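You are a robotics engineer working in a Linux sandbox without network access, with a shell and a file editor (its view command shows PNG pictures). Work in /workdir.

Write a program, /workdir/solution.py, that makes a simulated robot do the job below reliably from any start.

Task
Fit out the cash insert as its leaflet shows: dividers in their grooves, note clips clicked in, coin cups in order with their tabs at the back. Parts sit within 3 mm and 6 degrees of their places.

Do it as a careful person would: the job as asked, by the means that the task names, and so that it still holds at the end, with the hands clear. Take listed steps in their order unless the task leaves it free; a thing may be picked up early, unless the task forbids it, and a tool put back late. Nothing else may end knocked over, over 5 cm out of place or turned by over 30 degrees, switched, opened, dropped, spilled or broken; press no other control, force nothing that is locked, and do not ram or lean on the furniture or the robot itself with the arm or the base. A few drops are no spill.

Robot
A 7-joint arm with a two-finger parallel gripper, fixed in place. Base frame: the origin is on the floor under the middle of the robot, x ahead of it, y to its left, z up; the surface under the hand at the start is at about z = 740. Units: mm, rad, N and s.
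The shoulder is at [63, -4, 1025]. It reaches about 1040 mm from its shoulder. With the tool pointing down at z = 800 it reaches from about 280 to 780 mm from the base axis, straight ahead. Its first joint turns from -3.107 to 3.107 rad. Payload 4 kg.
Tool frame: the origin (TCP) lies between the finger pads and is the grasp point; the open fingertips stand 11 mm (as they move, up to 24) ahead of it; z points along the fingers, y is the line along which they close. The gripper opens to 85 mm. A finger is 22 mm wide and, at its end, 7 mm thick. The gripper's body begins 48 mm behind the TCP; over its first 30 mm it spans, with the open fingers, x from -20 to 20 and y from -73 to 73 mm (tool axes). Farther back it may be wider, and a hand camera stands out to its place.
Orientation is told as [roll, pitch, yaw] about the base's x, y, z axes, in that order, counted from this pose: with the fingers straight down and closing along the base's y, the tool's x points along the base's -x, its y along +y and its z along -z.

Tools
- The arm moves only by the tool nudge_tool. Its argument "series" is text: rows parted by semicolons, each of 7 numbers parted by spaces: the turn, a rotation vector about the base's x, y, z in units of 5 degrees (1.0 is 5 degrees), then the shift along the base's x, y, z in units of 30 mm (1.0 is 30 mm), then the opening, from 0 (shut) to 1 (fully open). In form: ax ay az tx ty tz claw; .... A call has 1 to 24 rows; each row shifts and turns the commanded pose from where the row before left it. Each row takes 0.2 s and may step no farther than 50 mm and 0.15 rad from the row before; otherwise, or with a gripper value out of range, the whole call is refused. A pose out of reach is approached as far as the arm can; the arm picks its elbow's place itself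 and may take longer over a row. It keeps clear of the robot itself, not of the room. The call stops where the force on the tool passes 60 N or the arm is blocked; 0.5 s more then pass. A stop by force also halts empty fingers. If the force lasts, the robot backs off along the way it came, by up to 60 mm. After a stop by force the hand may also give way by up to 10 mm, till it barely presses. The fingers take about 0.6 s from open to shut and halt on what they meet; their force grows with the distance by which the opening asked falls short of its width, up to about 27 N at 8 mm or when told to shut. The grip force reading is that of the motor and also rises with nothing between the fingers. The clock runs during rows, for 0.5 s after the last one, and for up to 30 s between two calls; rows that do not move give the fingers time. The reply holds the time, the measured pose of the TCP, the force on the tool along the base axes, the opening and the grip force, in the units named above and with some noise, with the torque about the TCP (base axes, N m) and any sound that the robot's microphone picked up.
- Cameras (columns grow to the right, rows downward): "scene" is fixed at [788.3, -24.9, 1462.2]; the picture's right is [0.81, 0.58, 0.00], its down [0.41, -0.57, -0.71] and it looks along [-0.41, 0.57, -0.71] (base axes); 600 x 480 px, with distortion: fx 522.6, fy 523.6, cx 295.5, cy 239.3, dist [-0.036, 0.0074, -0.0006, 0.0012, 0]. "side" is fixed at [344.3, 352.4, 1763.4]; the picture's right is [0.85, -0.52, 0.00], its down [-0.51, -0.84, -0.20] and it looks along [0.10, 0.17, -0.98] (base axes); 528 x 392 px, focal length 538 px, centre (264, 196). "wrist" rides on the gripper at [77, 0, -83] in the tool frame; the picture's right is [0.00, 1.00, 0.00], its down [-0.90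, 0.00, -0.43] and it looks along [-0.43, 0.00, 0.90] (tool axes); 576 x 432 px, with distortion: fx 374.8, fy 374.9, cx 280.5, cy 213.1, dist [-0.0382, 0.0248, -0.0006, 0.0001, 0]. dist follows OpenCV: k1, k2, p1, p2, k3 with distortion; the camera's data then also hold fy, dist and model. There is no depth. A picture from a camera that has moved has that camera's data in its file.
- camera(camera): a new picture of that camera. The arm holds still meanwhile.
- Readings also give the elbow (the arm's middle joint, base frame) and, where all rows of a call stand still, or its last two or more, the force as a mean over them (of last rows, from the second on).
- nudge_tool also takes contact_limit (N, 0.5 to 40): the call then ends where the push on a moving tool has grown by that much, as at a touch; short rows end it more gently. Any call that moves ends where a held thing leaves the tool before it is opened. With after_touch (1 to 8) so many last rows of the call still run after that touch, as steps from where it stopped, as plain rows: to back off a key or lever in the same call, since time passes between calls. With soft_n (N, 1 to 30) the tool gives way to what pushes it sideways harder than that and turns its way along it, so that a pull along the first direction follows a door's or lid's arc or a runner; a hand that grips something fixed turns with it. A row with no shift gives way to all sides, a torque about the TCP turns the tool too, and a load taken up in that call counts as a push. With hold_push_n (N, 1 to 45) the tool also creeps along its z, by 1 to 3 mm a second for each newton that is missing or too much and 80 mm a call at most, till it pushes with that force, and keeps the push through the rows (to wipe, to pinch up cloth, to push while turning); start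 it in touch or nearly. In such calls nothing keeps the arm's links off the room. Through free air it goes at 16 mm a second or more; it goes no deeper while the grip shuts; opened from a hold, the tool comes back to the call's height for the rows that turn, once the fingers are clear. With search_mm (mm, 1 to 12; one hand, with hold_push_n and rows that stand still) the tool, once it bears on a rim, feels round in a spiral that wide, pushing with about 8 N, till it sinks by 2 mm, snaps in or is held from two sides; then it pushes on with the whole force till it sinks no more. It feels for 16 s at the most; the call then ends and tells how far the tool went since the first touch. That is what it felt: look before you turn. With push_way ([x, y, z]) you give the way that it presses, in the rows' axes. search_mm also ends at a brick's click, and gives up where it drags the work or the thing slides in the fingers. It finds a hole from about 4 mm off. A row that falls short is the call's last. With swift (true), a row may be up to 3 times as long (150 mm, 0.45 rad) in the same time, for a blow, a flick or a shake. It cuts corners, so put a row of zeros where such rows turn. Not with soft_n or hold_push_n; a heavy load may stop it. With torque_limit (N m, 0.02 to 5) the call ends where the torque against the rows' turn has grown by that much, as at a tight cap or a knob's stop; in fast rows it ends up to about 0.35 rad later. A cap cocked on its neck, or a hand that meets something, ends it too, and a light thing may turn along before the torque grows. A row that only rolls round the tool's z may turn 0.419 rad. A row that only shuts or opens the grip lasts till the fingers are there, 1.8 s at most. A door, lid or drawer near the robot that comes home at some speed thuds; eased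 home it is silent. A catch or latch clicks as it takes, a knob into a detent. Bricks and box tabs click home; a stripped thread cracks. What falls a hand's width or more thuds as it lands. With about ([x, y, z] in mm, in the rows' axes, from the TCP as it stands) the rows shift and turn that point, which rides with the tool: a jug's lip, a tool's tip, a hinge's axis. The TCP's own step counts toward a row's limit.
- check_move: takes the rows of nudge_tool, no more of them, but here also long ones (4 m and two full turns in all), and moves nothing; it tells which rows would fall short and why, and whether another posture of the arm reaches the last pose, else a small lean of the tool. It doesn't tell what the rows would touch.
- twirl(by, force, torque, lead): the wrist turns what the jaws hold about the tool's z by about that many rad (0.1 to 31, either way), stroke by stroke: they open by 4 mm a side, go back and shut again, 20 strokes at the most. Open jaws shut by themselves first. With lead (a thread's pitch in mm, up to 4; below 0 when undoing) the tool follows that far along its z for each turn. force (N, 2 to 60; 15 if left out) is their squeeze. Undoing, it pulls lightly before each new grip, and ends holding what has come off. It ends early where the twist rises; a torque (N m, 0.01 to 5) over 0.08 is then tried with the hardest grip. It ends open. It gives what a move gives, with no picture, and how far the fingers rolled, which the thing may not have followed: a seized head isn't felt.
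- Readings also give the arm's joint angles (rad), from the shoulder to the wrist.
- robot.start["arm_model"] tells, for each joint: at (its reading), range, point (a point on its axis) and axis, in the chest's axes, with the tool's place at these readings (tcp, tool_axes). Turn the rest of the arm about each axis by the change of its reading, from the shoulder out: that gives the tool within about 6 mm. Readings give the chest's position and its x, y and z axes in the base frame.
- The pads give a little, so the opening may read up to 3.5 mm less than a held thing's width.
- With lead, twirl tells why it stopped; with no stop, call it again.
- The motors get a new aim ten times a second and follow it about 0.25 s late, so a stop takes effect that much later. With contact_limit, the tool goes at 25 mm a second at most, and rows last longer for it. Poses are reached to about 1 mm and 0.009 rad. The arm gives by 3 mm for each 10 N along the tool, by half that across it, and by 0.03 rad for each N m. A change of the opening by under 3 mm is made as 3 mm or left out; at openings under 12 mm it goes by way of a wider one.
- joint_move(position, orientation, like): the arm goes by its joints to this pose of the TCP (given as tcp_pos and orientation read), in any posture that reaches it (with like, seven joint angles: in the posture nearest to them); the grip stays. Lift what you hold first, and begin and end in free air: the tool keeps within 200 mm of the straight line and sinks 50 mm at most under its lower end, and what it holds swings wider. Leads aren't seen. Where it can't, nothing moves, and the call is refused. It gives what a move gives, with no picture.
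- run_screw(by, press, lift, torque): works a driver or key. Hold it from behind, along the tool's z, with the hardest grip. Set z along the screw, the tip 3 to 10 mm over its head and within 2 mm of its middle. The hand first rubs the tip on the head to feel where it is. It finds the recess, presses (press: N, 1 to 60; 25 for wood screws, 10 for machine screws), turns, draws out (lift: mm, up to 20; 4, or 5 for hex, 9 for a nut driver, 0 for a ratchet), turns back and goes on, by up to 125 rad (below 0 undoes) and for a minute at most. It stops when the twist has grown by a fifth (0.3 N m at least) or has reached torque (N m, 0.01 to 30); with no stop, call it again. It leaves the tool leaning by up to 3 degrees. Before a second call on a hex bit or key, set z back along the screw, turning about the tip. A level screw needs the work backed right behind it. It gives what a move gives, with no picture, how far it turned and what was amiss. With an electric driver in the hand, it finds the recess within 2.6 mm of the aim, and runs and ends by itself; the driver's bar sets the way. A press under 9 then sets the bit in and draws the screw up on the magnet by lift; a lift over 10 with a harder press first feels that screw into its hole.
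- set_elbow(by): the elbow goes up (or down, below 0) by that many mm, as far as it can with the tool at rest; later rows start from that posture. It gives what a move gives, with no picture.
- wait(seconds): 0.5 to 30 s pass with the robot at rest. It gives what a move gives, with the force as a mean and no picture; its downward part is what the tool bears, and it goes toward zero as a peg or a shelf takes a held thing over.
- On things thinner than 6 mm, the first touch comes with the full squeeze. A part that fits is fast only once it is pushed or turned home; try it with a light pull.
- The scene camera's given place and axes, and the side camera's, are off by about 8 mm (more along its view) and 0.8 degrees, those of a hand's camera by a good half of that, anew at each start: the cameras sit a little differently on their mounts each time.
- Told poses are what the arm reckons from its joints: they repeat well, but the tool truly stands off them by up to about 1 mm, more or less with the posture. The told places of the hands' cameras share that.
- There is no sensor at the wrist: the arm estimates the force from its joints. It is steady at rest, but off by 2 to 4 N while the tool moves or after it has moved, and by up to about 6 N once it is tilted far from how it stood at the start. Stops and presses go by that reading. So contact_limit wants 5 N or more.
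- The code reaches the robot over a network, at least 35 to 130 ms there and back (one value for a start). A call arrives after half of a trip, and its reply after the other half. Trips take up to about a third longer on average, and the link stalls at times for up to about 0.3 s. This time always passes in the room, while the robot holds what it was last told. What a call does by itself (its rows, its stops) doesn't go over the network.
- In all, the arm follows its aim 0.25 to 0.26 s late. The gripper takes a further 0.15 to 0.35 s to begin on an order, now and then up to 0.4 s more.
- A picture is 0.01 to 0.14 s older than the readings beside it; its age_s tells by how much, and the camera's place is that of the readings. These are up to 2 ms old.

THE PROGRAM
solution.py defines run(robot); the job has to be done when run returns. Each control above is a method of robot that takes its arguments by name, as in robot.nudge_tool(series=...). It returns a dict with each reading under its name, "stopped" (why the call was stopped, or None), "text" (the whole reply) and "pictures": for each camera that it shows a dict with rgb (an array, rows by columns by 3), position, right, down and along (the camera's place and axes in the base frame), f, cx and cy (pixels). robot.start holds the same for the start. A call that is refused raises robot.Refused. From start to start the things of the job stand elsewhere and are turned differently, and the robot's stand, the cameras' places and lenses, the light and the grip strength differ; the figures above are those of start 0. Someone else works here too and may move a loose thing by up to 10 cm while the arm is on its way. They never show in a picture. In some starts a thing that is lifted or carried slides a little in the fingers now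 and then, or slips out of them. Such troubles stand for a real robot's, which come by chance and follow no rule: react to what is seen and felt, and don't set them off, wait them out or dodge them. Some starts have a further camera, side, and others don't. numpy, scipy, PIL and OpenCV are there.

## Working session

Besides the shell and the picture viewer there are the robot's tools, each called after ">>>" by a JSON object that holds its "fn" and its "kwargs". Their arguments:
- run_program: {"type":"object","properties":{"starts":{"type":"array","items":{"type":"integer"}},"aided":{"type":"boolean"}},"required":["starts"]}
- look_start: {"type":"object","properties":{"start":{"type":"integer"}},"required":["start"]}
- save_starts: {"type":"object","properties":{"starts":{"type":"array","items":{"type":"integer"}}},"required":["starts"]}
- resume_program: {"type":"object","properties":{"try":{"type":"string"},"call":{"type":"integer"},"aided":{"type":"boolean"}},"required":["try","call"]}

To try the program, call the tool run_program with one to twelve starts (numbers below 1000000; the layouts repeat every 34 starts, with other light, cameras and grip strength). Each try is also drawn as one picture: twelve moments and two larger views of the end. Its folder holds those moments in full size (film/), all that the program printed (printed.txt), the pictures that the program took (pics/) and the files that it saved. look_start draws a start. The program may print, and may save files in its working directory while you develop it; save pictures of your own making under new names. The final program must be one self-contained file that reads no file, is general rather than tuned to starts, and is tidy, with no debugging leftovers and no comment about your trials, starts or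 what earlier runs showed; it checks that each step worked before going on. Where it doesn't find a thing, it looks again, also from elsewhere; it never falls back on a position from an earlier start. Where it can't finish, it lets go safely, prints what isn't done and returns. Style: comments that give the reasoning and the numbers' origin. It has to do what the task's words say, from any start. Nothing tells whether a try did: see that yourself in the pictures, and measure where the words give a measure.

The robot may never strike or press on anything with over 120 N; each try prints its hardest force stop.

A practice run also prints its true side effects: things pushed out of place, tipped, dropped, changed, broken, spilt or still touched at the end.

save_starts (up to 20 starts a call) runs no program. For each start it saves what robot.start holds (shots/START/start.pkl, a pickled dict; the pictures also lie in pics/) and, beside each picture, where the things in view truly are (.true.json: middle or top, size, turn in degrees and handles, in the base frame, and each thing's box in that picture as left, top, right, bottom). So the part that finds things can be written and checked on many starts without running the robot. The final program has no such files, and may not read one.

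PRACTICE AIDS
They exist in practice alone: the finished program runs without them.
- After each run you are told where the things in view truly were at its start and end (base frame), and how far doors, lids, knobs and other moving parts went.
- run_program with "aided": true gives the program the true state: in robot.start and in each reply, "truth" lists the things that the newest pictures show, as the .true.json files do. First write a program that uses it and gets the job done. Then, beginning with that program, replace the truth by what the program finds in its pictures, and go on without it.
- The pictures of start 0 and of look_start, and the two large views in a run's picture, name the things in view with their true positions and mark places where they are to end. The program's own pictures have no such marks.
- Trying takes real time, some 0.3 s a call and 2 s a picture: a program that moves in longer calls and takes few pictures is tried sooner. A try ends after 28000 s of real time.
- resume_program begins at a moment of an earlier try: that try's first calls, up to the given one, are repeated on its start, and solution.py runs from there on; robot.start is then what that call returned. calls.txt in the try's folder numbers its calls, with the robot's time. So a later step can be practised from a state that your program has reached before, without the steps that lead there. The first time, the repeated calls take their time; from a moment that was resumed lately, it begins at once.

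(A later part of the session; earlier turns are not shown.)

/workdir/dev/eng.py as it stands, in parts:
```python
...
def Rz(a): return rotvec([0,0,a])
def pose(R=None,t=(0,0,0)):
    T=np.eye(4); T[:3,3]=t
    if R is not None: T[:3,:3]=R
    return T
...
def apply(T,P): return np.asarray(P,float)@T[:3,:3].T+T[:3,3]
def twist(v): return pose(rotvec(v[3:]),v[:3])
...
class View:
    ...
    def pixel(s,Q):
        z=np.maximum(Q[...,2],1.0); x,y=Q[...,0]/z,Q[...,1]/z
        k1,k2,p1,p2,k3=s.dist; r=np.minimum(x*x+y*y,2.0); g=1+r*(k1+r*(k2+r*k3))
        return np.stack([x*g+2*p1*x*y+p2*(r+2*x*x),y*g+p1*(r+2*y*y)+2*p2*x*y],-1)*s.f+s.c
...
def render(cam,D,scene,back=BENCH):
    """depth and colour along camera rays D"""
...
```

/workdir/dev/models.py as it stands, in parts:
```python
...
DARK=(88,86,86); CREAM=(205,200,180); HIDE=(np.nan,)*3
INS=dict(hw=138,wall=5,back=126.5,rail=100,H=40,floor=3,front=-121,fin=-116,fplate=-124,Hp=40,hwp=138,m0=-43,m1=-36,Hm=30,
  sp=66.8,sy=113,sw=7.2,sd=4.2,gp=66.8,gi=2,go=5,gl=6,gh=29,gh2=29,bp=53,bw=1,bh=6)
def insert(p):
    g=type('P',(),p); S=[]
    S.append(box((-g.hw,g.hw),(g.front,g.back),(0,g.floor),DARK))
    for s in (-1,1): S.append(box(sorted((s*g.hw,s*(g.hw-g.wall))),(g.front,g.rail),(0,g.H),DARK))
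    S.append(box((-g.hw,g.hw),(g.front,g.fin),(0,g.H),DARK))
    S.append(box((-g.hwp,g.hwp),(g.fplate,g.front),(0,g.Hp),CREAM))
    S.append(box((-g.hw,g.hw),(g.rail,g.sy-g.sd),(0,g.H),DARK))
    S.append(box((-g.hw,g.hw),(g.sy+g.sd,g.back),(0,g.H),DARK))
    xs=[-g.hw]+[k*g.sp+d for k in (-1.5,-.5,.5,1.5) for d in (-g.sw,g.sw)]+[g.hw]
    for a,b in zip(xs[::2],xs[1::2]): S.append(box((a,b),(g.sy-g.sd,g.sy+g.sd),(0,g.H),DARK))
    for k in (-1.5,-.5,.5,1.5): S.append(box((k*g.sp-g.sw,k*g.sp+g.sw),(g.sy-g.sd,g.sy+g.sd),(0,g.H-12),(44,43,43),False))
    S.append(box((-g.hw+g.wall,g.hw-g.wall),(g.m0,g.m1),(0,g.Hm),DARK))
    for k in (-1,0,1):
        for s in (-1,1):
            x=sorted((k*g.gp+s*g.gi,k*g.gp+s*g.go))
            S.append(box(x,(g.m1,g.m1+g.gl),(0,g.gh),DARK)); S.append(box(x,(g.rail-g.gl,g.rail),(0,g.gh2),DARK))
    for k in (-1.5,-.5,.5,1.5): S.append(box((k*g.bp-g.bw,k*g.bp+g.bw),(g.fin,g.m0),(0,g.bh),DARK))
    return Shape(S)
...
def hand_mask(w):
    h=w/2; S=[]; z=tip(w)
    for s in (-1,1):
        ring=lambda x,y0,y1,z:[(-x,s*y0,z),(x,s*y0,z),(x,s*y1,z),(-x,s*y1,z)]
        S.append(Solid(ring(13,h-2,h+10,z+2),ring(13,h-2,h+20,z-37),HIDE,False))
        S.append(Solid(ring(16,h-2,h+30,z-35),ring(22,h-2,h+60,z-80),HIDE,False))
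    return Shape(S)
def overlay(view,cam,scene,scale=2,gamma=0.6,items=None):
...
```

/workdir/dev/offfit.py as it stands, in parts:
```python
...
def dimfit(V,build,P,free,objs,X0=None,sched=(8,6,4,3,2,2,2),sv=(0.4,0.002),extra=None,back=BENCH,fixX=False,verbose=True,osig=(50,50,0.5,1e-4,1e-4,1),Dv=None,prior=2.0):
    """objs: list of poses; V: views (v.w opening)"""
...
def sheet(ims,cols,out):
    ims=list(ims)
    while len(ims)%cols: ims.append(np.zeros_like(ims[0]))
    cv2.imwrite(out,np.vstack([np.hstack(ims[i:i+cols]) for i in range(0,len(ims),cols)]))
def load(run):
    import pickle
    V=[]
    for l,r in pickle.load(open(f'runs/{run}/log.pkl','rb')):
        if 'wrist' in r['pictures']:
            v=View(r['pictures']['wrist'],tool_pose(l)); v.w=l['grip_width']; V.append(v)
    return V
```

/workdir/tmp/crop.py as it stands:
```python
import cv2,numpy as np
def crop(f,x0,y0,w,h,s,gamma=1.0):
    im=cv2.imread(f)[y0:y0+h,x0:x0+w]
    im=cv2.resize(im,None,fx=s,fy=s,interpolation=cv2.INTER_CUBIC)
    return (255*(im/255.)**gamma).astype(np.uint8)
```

View /workdir/tmp/a.png

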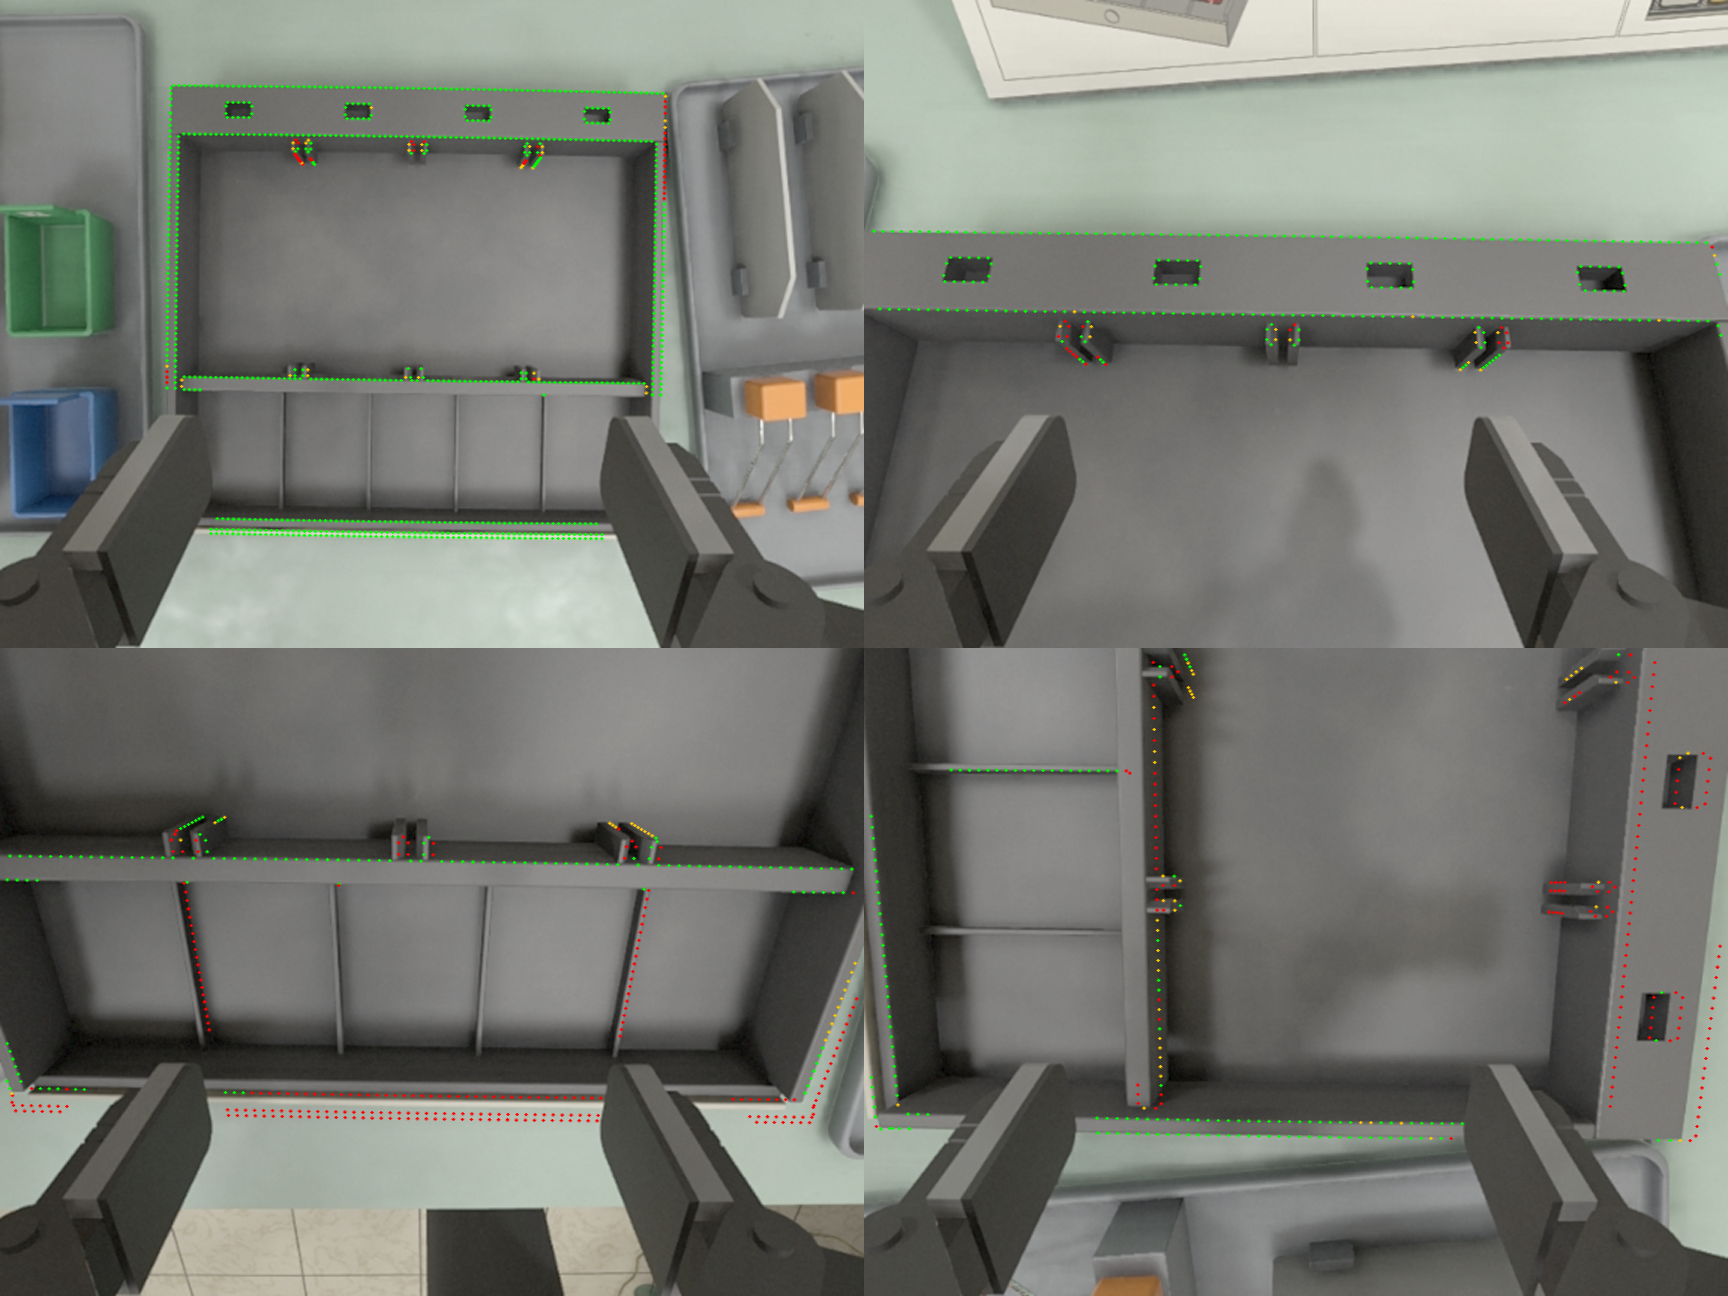

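```bash
cd /workdir; python3 - <<'E'
s=open('dev/models.py').read()
s=s.replace("def insert(p):\n    g=type('P',(),p); S=[]","def insert(p,full=True):\n    g=type('P',(),p); S=[]")
s=s.replace("(g.front,g.fin),(0,g.H),DARK)","(g.front,g.fin),(0,g.Hf),DARK,full)").replace("(0,g.Hp),CREAM)","(0,g.Hp),CREAM,full)")
s=s.replace("(0,g.Hm),DARK)","(0,g.Hm),DARK,full)").replace("(0,g.gh),DARK)","(0,g.gh),DARK,full)").replace("(0,g.gh2),DARK)","(0,g.gh2),DARK,full)").replace("(0,g.bh),DARK)","(0,g.bh),DARK,full)")
s=s.replace("Hm=30,","Hm=30,Hf=40,")
open('dev/models.py','w').write(s)
E
cat > dev/fit_ins.py <<'E'
import sys,pickle; sys.path.insert(0,'dev')
from offfit import *
np.set_printoptions(suppress=True,linewidth=200)
A=load('006_start0'); B=load('005_start0')
VV=A[:10]+B[:5]+B[11:14]
V=[v for k,v in enumerate(VV) if k not in (3,4,5)]
T=pose(Rz(np.radians(-46.4)),(408,531,740))
INS.update(m0=-41,m1=-34,sp=66,gp=66,fplate=-122,front=-119.5,fin=-114.5,hw=137)
b=lambda p:insert(p,False)
P,X,objs,Dv,cams=dimfit(V,b,INS,[],[T],sched=(14,12,10,10,8,8,6),sv=(0.1,0.0005))
P,X,objs,Dv,cams=dimfit(V,b,INS,['hw','wall','rail','sp','sy','sw','sd'],objs,X,Dv=Dv,sched=(8,6,5,4,3,3,2,2,2),sv=(0.3,0.001))
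print(np.c_[Dv[:,:3],np.degrees(Dv[:,3:])].round(2))
pickle.dump((P,X,objs,Dv),open('tmp/ins.pkl','wb'))
sh=insert(P); hm=hand_mask(85)
sheet([overlay(V[k],cams[k],[(sh,objs[0]),(hm,V[k].hand)],scale=1.5) for k in (3,4,6,11)],2,'tmp/a.png')
E
time python3 dev/fit_ins.py
```

```text
14 rms 2.663  w 1555/4823
12 rms 1.304  w 2850/4786
10 rms 0.940  w 3095/4761
10 rms 0.826  w 3319/4757
8 rms 0.585  w 3414/4754
8 rms 0.531  w 3532/4749
6 rms 0.392  w 3668/4746
{}
X [ 3.72  1.13 -0.31] [-0.191 -0.146 -0.107]
obj [407.62 530.06 740.77] [ -0.    0.  -46.6]
8 rms 0.497  w 3606/4739
6 rms 0.281  w 3913/4749
5 rms 0.226  w 3995/4749
4 rms 0.196  w 3935/4748
3 rms 0.170  w 3800/4746
3 rms 0.169  w 3807/4750
2 rms 0.143  w 3518/4750
2 rms 0.143  w 3522/4752
2 rms 0.142  w 3524/4752
{'hw': (137.8, 0.15), 'wall': (4.71, 0.05), 'rail': (99.56, 0.05), 'sp': (66.56, 0.1), 'sy': (113.22, 0.05), 'sw': (7.19, 0.05), 'sd': (4.2, 0.03)}
X [ 3.83  1.23 -1.87] [-0.136 -0.162 -0.171]
obj [408.19 530.53 740.41] [ -0.     0.   -46.53]
[[ 0.   -0.   -0.13  0.    0.   -0.01]
 [-0.04 -0.08  0.06  0.01 -0.01  0.  ]
 [-0.23 -0.06 -0.04  0.02 -0.03 -0.02]
 [ 0.01  0.11  0.25 -0.   -0.01 -0.01]
 [-0.03 -0.06 -0.06  0.01  0.01  0.  ]
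 [-0.06  0.05 -0.05 -0.02 -0.02 -0.  ]
 [ 0.02  0.04 -0.07 -0.01  0.02  0.01]
 [ 0.08  0.11 -0.   -0.03  0.02 -0.02]
 [-0.05  0.01  0.01  0.   -0.01  0.01]
 [ 0.03  0.04  0.02 -0.    0.    0.01]
 [-0.02 -0.2  -0.01  0.02 -0.01  0.  ]
 [ 0.08  0.09 -0.16 -0.    0.01 -0.01]
 [ 0.16 -0.09 -0.13  0.02  0.02  0.02]
 [-0.04  0.13  0.28 -0.03 -0.   -0.01]
 [ 0.09 -0.08  0.01  0.01  0.    0.03]]
real	0m7.199s
user	0m12.833s
sys	0m0.967s
```

View /workdir/tmp/a.png

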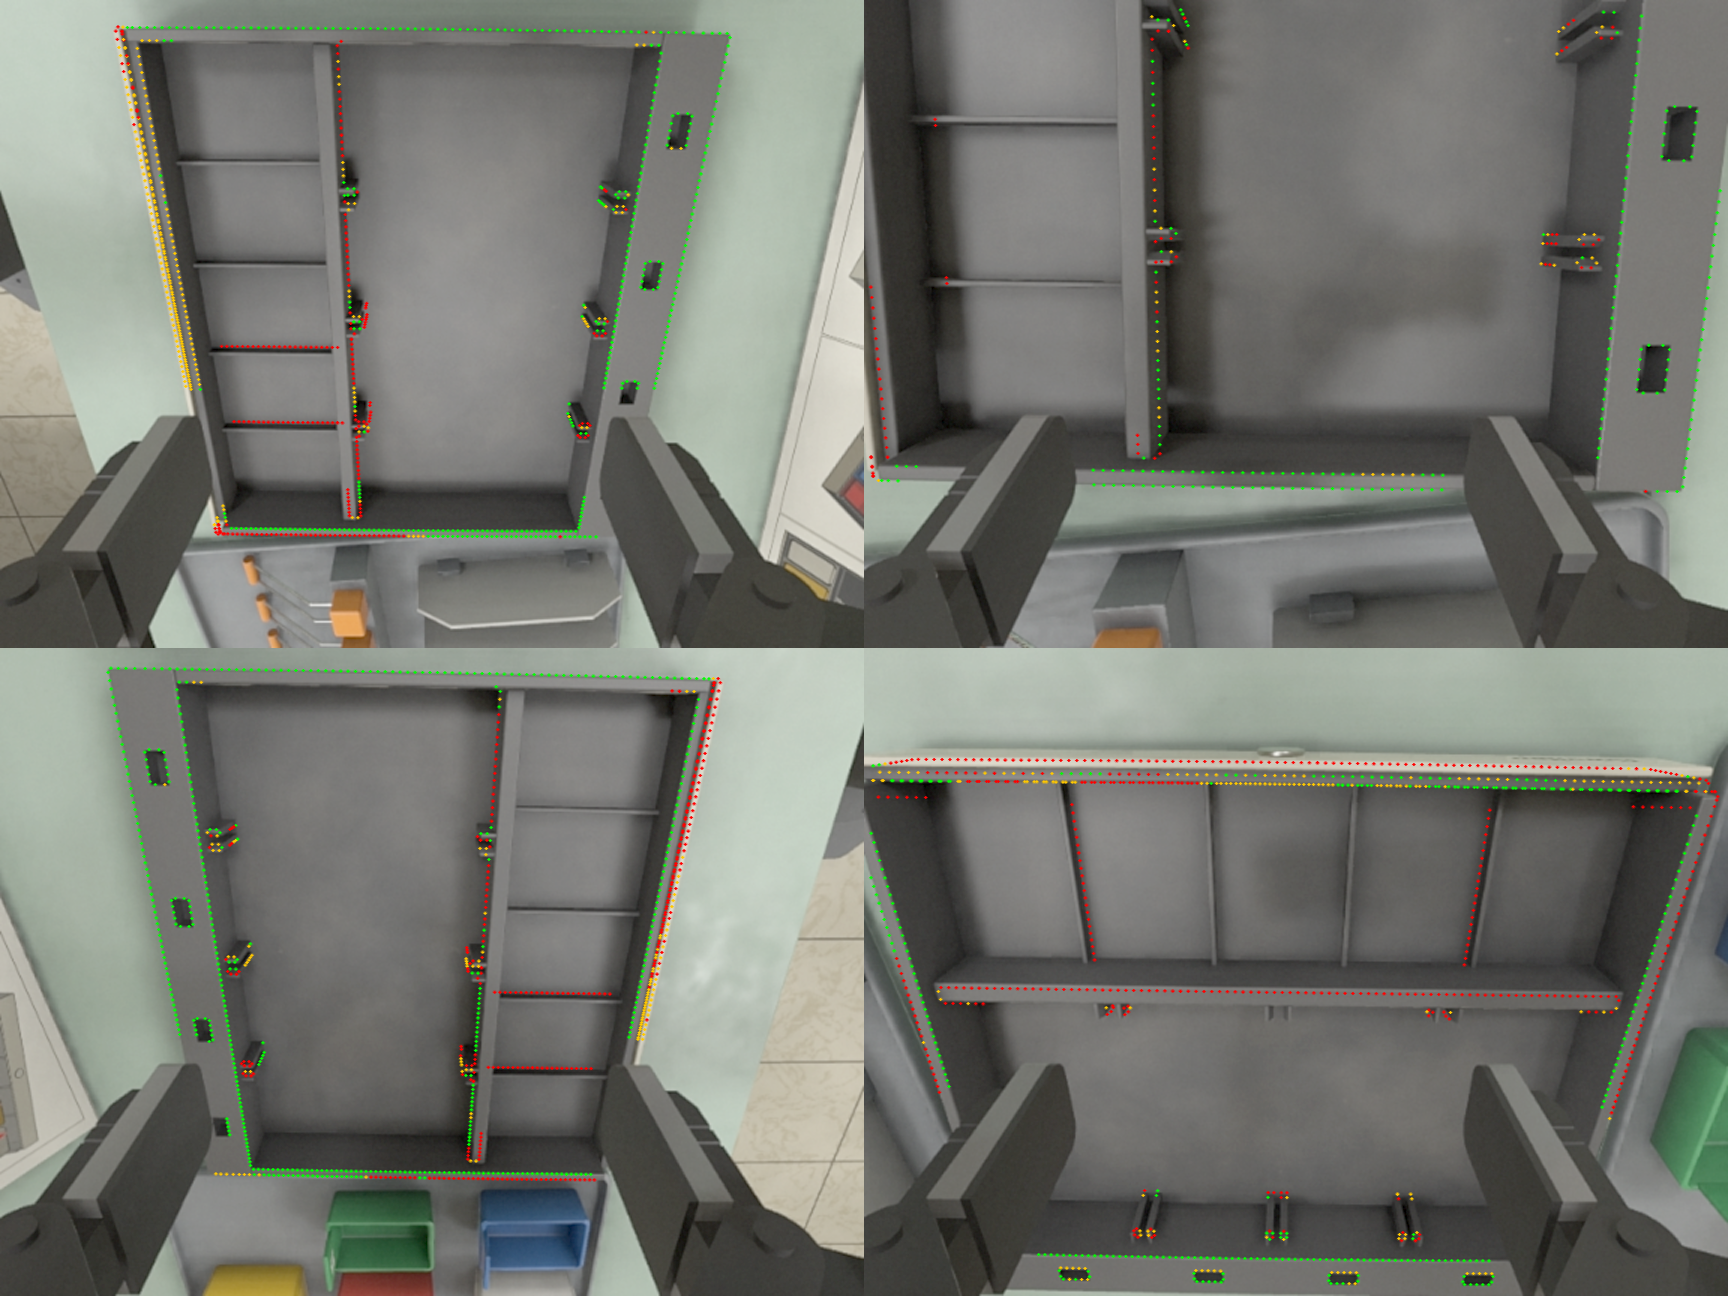

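```bash
cd /workdir; cat > dev/sweep.py <<'E'
from offfit import *
def sweep(V,cams,T,axis,a_rng,z_rng,along,res=0.1):
    """cross-section: each view paints its edge strength along its rays"""
    a=np.arange(*a_rng,res); z=np.arange(*z_rng,res)[::-1]
    acc=np.zeros((len(z),len(a))); 
    for v,cam in zip(V,cams):
        M=inv(cam)@T; tot=np.zeros((len(z),len(a),3)); cnt=0; hm=hand_mask(getattr(v,'w',85))
        for s in along:
            Aa,Z=np.meshgrid(a,z); P=np.stack([np.full_like(Aa,s),Aa,Z] if axis==0 else [Aa,np.full_like(Aa,s),Z],-1)
            Q=apply(M,P); uv=v.pixel(Q).astype(np.float32)
            c=uv[[0,0,-1,-1,len(z)//2],[0,-1,0,-1,len(a)//2]]; m=c[-1]
            if m[0]<5 or m[1]<5 or m[0]>570 or m[1]>426: continue
            q=Q[len(z)//2,len(a)//2]; d,_=render(cam,(q/q[2])[None],[(hm,v.hand)])
            if d[0]<q[2]: continue
            tot+=cv2.remap(v.rgb.astype(np.float32),uv[...,0],uv[...,1],cv2.INTER_CUBIC,borderMode=cv2.BORDER_REPLICATE); cnt+=1
        if cnt<max(1,len(along)//4): continue
        im=cv2.GaussianBlur(np.sqrt(np.maximum(tot.mean(2)/cnt,0)),(0,0),1.5); gy,gx=np.gradient(im); g=np.hypot(gx,gy)
        g=np.maximum(g-cv2.GaussianBlur(g,(0,0),4),0)
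        acc+=np.minimum(g/0.006,1)
    im=np.clip(acc/acc.max()*255,0,255).astype(np.uint8); im=cv2.cvtColor(im,cv2.COLOR_GRAY2BGR)
    for x in range(int(np.ceil(a_rng[0])),int(a_rng[1])):
        px=int(round((x-a_rng[0])/res)); cv2.line(im,(px,0),(px,12 if x%5==0 else 5),(0,255,255)); 
        if x%5==0: cv2.putText(im,str(x),(px-12,26),0,0.4,(0,255,255)); im[::6,px]=(0,140,140)
    for y in range(int(np.ceil(z_rng[0])),int(z_rng[1])):
        py=len(z)-1-int(round((y-z_rng[0])/res)); cv2.line(im,(0,py),(12 if y%5==0 else 5,py),(0,255,255))
        if y%5==0: cv2.putText(im,str(y),(14,py+4),0,0.4,(0,255,255)); im[py,::6]=(0,140,140)
    return im
E
cat > tmp/s1.py <<'E'
import sys,pickle; sys.path.insert(0,'dev')
from sweep import *
A=load('006_start0'); B=load('005_start0')
V=A[:10]+B[:5]+B[11:14]
P,X,objs,Dv=pickle.load(open('tmp/ins.pkl','rb')); T=objs[0]
D=np.zeros((len(V),6)); D[[k for k in range(len(V)) if k not in (3,4,5)]]=Dv
cams=[v.told@twist(X)@twist(d) for v,d in zip(V,D)]
xs=[-110,-95,-90,-45,-40,-15,15,40,45,90,95,110]
ims=[sweep(V,cams,T,0,(-132,-107),(-5,45),xs,0.07),sweep(V,cams,T,0,(-52,-27),(-5,45),xs,0.07),sweep(V,cams,T,0,(85,110),(-5,45),xs,0.07),
 sweep(V,cams,T,1,(120,145),(-5,45),[-100,-80,-60,0,20,40,60,80],0.07)]
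ims2=[sweep(V,cams,T,1,(15,40),(-5,45),[-100,-90,-80,-70,-60],0.07),sweep(V,cams,T,1,(68,93),(-5,45),[-100,-90,-80,-70,-60],0.07),sweep(V,cams,T,1,(-12.5,12.5),(-5,45),[95,96,97,98],0.07),sweep(V,cams,T,1,(-12.5,12.5),(-5,45),[-34,-33,-32,-31],0.07)]
h=min(i.shape[0] for i in ims+ims2); w=min(i.shape[1] for i in ims+ims2)
sheet([i[:h,:w] for i in ims+ims2],4,'tmp/a.png')
E
time python3 tmp/s1.py
```

```text
real	0m15.321s
user	0m15.463s
sys	0m1.970s
```

View /workdir/tmp/a.png

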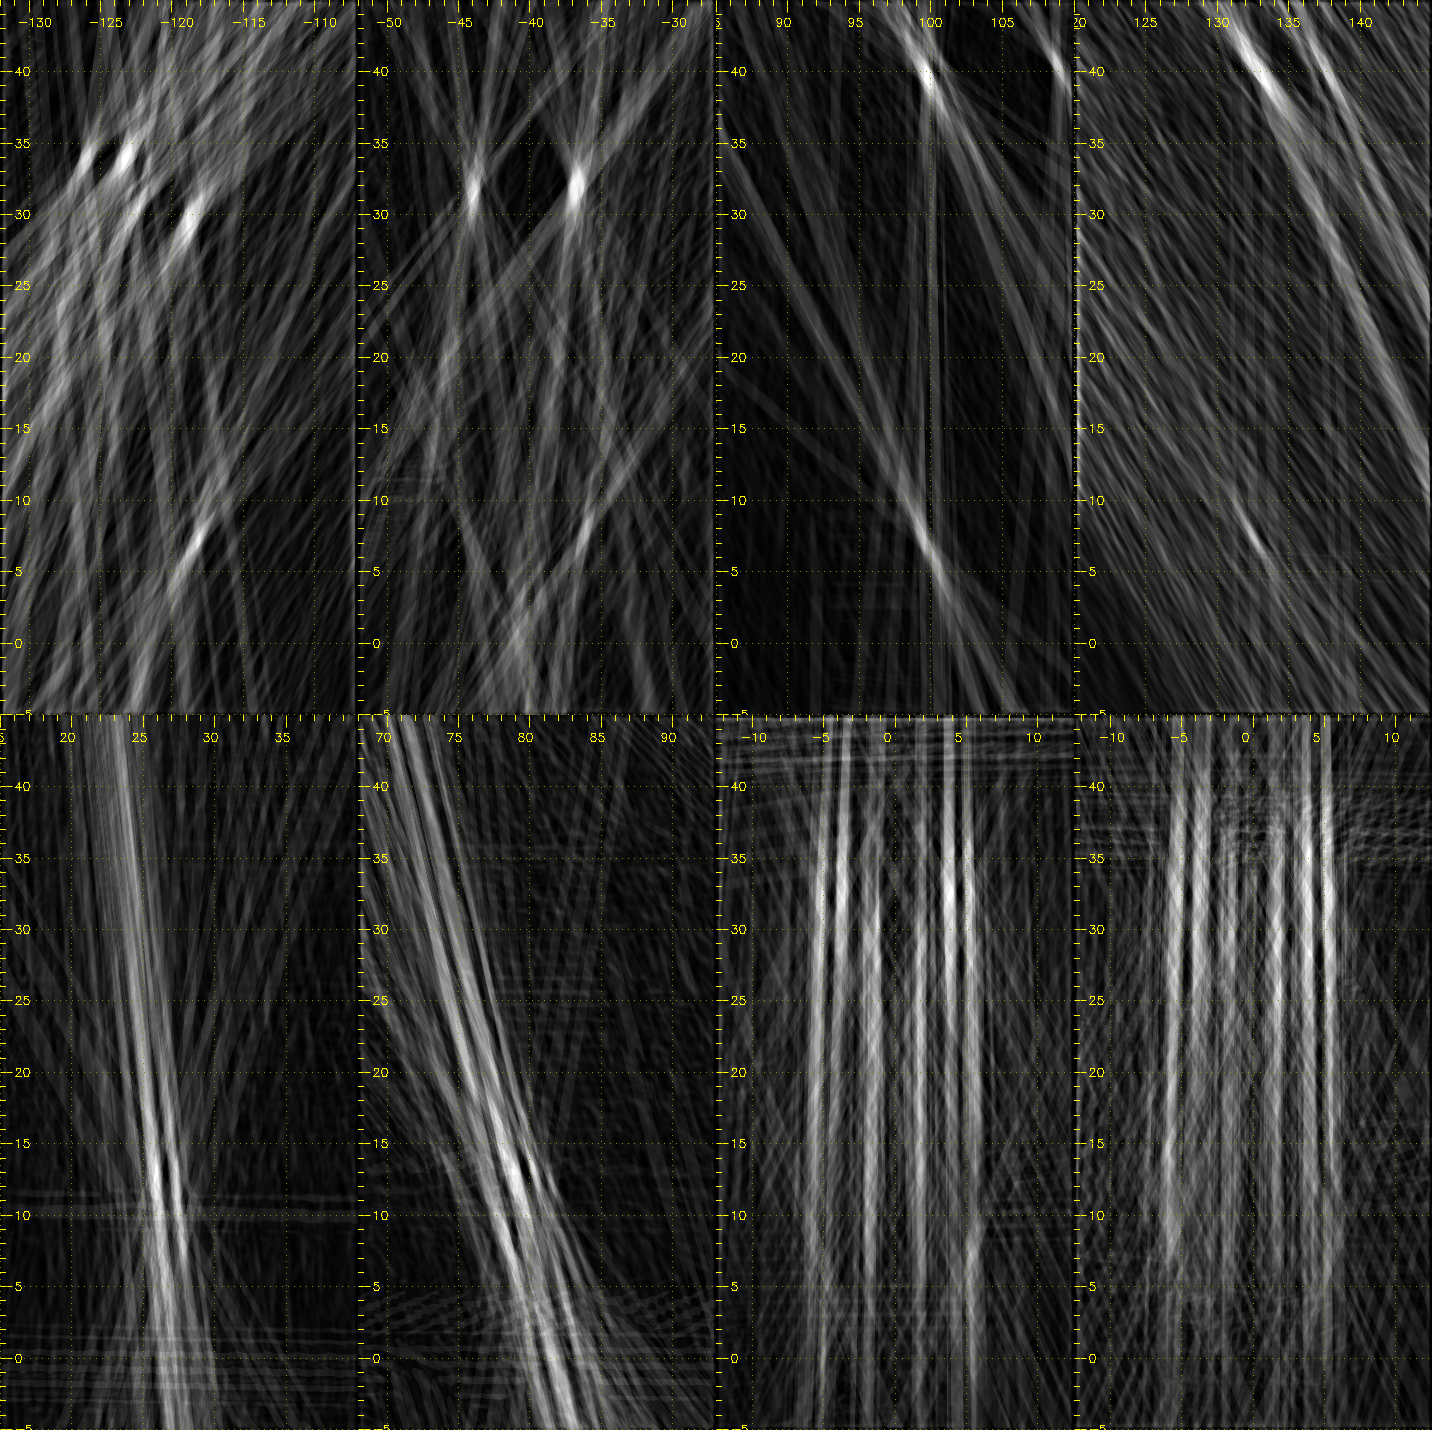

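```bash
cd /workdir; cat > tmp/s2.py <<'E'
import sys,pickle; sys.path.insert(0,'dev')
from sweep import *
np.set_printoptions(suppress=True,linewidth=200)
A=load('006_start0'); B=load('005_start0')
V=A[:10]+B[:5]+B[11:14]
P,X,objs,Dv=pickle.load(open('tmp/ins.pkl','rb')); T=objs[0]
D=np.zeros((len(V),6)); D[[k for k in range(len(V)) if k not in (3,4,5)]]=Dv
P.update(fin=-118.6,Hf=30,front=-123.3,fplate=-126,Hp=34,m0=-44,m1=-36.7,Hm=32,floor=6,bh=12,bp=53.2,bw=0.8,gi=3.7,go=5.1,gh=32,gh2=32,gp=66.5)
P,X,objs,Dv,cams=dimfit(V,insert,P,[k for k in P if k not in('H','back','hw','floor','gi')],objs,X,Dv=D,sched=(3,3,2,2,2,2),sv=(0.3,0.001),prior=0.5)
print(np.c_[Dv[:,:3],np.degrees(Dv[:,3:])].round(2))
pickle.dump((P,X,objs,Dv),open('tmp/ins2.pkl','wb'))
# cups
V=B[14:18]+[A[11]]+B[0:3]+[B[11],A[0],A[9]]; cams=[v.told@twist(X) for v in V]
T=pose(Rz(np.radians(-45)),(205,624,744))
ims=[sweep(V,cams,T,0,(-45,-20),(-5,55),[-12,-8,-4,0,4,8,12],0.08),sweep(V,cams,T,0,(20,45),(-5,55),[-12,-8,-4,0,4,8,12],0.08),
 sweep(V,cams,T,1,(-35,-10),(-5,55),[-20,-10,0,10,20],0.08),sweep(V,cams,T,1,(10,35),(-5,55),[-20,-10,0,10,20],0.08)]
V=B[6:11]+A[18:20]+[A[0],A[6]]; cams=[v.told@twist(X) for v in V]
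T=pose(Rz(np.radians(-40.3)),(521,306,744))
ims+=[sweep(V,cams,T,0,(10,35),(-5,55),[-6,-3,0,3,6],0.08),sweep(V,cams,T,0,(35,60),(-5,55),[-6,-3,0,3,6],0.08),sweep(V,cams,T,0,(-55,-30),(-5,55),[-4,-2,0,2,4],0.08),sweep(V,cams,T,1,(0,25),(-5,55),[28,31,34,37,40],0.08)]
h=min(i.shape[0] for i in ims); w=min(i.shape[1] for i in ims)
sheet([i[:h,:w] for i in ims],4,'tmp/a.png')
E
time python3 tmp/s2.py; python3 - <<'E'
import sys; sys.path.insert(0,'tmp')
from crop import *
d='runs/005_start0/pics/'
a=crop(d+'050_wrist.png',110,110,200,170,4,0.7)
b=crop(d+'047_wrist.png',140,90,200,170,4,0.7)
c=crop(d+'044_wrist.png',150,135,200,170,4,0.7)
e=crop(d+'024_wrist.png',170,60,200,170,4,0.7)
cv2.imwrite('tmp/b.png',np.vstack([np.hstack([a,b]),np.hstack([c,e])]))
E
```

```text
3 rms 0.218  w 7657/10243
3 rms 0.183  w 8301/10500
2 rms 0.151  w 7682/10542
2 rms 0.150  w 7687/10542
2 rms 0.150  w 7691/10548
2 rms 0.150  w 7700/10547
{'wall': (4.7, 0.04), 'rail': (99.57, 0.04), 'front': (-123.37, 0.08), 'fin': (-118.7, 0.09), 'fplate': (-126.01, 0.08), 'Hp': (34.08, 0.12), 'hwp': (137.86, 0.31), 'm0': (-44.13, 0.07), 'm1': (-36.77, 0.06), 'Hm': (32.04, 0.11), 'Hf': (29.9, 0.15), 'sp': (66.57, 0.06), 'sy': (113.2, 0.04), 'sw': (7.19, 0.05), 'sd': (4.19, 0.03), 'gp': (66.45, 0.06), 'go': (5.27, 0.04), 'gl': (6.52, 0.11), 'gh': (32.27, 0.19), 'gh2': (32.35, 0.18), 'bp': (53.16, 0.04), 'bw': (0.76, 0.05), 'bh': (12.78, 0.2)}
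X [ 3.87  1.13 -1.82] [-0.151 -0.171 -0.158]
obj [408.23 530.53 740.3 ] [ -0.     0.   -46.54]
[[ 0.06  0.02 -0.04  0.01  0.01 -0.02]
 [-0.02 -0.04  0.09  0.   -0.01  0.01]
 [-0.23 -0.01 -0.03  0.01 -0.03 -0.02]
 [-0.12  0.02  0.27  0.01 -0.03 -0.02]
 [-0.03 -0.01 -0.06 -0.02  0.02 -0.  ]
 [ 0.09 -0.07 -0.35 -0.01 -0.01 -0.03]
 [ 0.04  0.11  0.22  0.01 -0.01 -0.02]
 [-0.06 -0.03 -0.12  0.01  0.    0.02]
 [-0.05  0.09 -0.04 -0.02 -0.02  0.  ]
 [ 0.01 -0.01 -0.05 -0.01  0.02  0.  ]
 [ 0.07  0.2   0.08 -0.02  0.02 -0.01]
 [-0.04 -0.06 -0.01  0.   -0.02  0.03]
 [ 0.03 -0.03 -0.04 -0.01  0.    0.02]
 [-0.04 -0.17  0.03  0.02 -0.01  0.  ]
 [ 0.02  0.02 -0.17 -0.01  0.02 -0.01]
 [ 0.18 -0.08 -0.15 -0.01  0.03  0.03]
 [-0.05  0.12  0.33  0.    0.01  0.01]
 [ 0.15 -0.07  0.05  0.01  0.01  0.02]]
real	0m10.551s
user	0m15.164s
sys	0m0.715s
```

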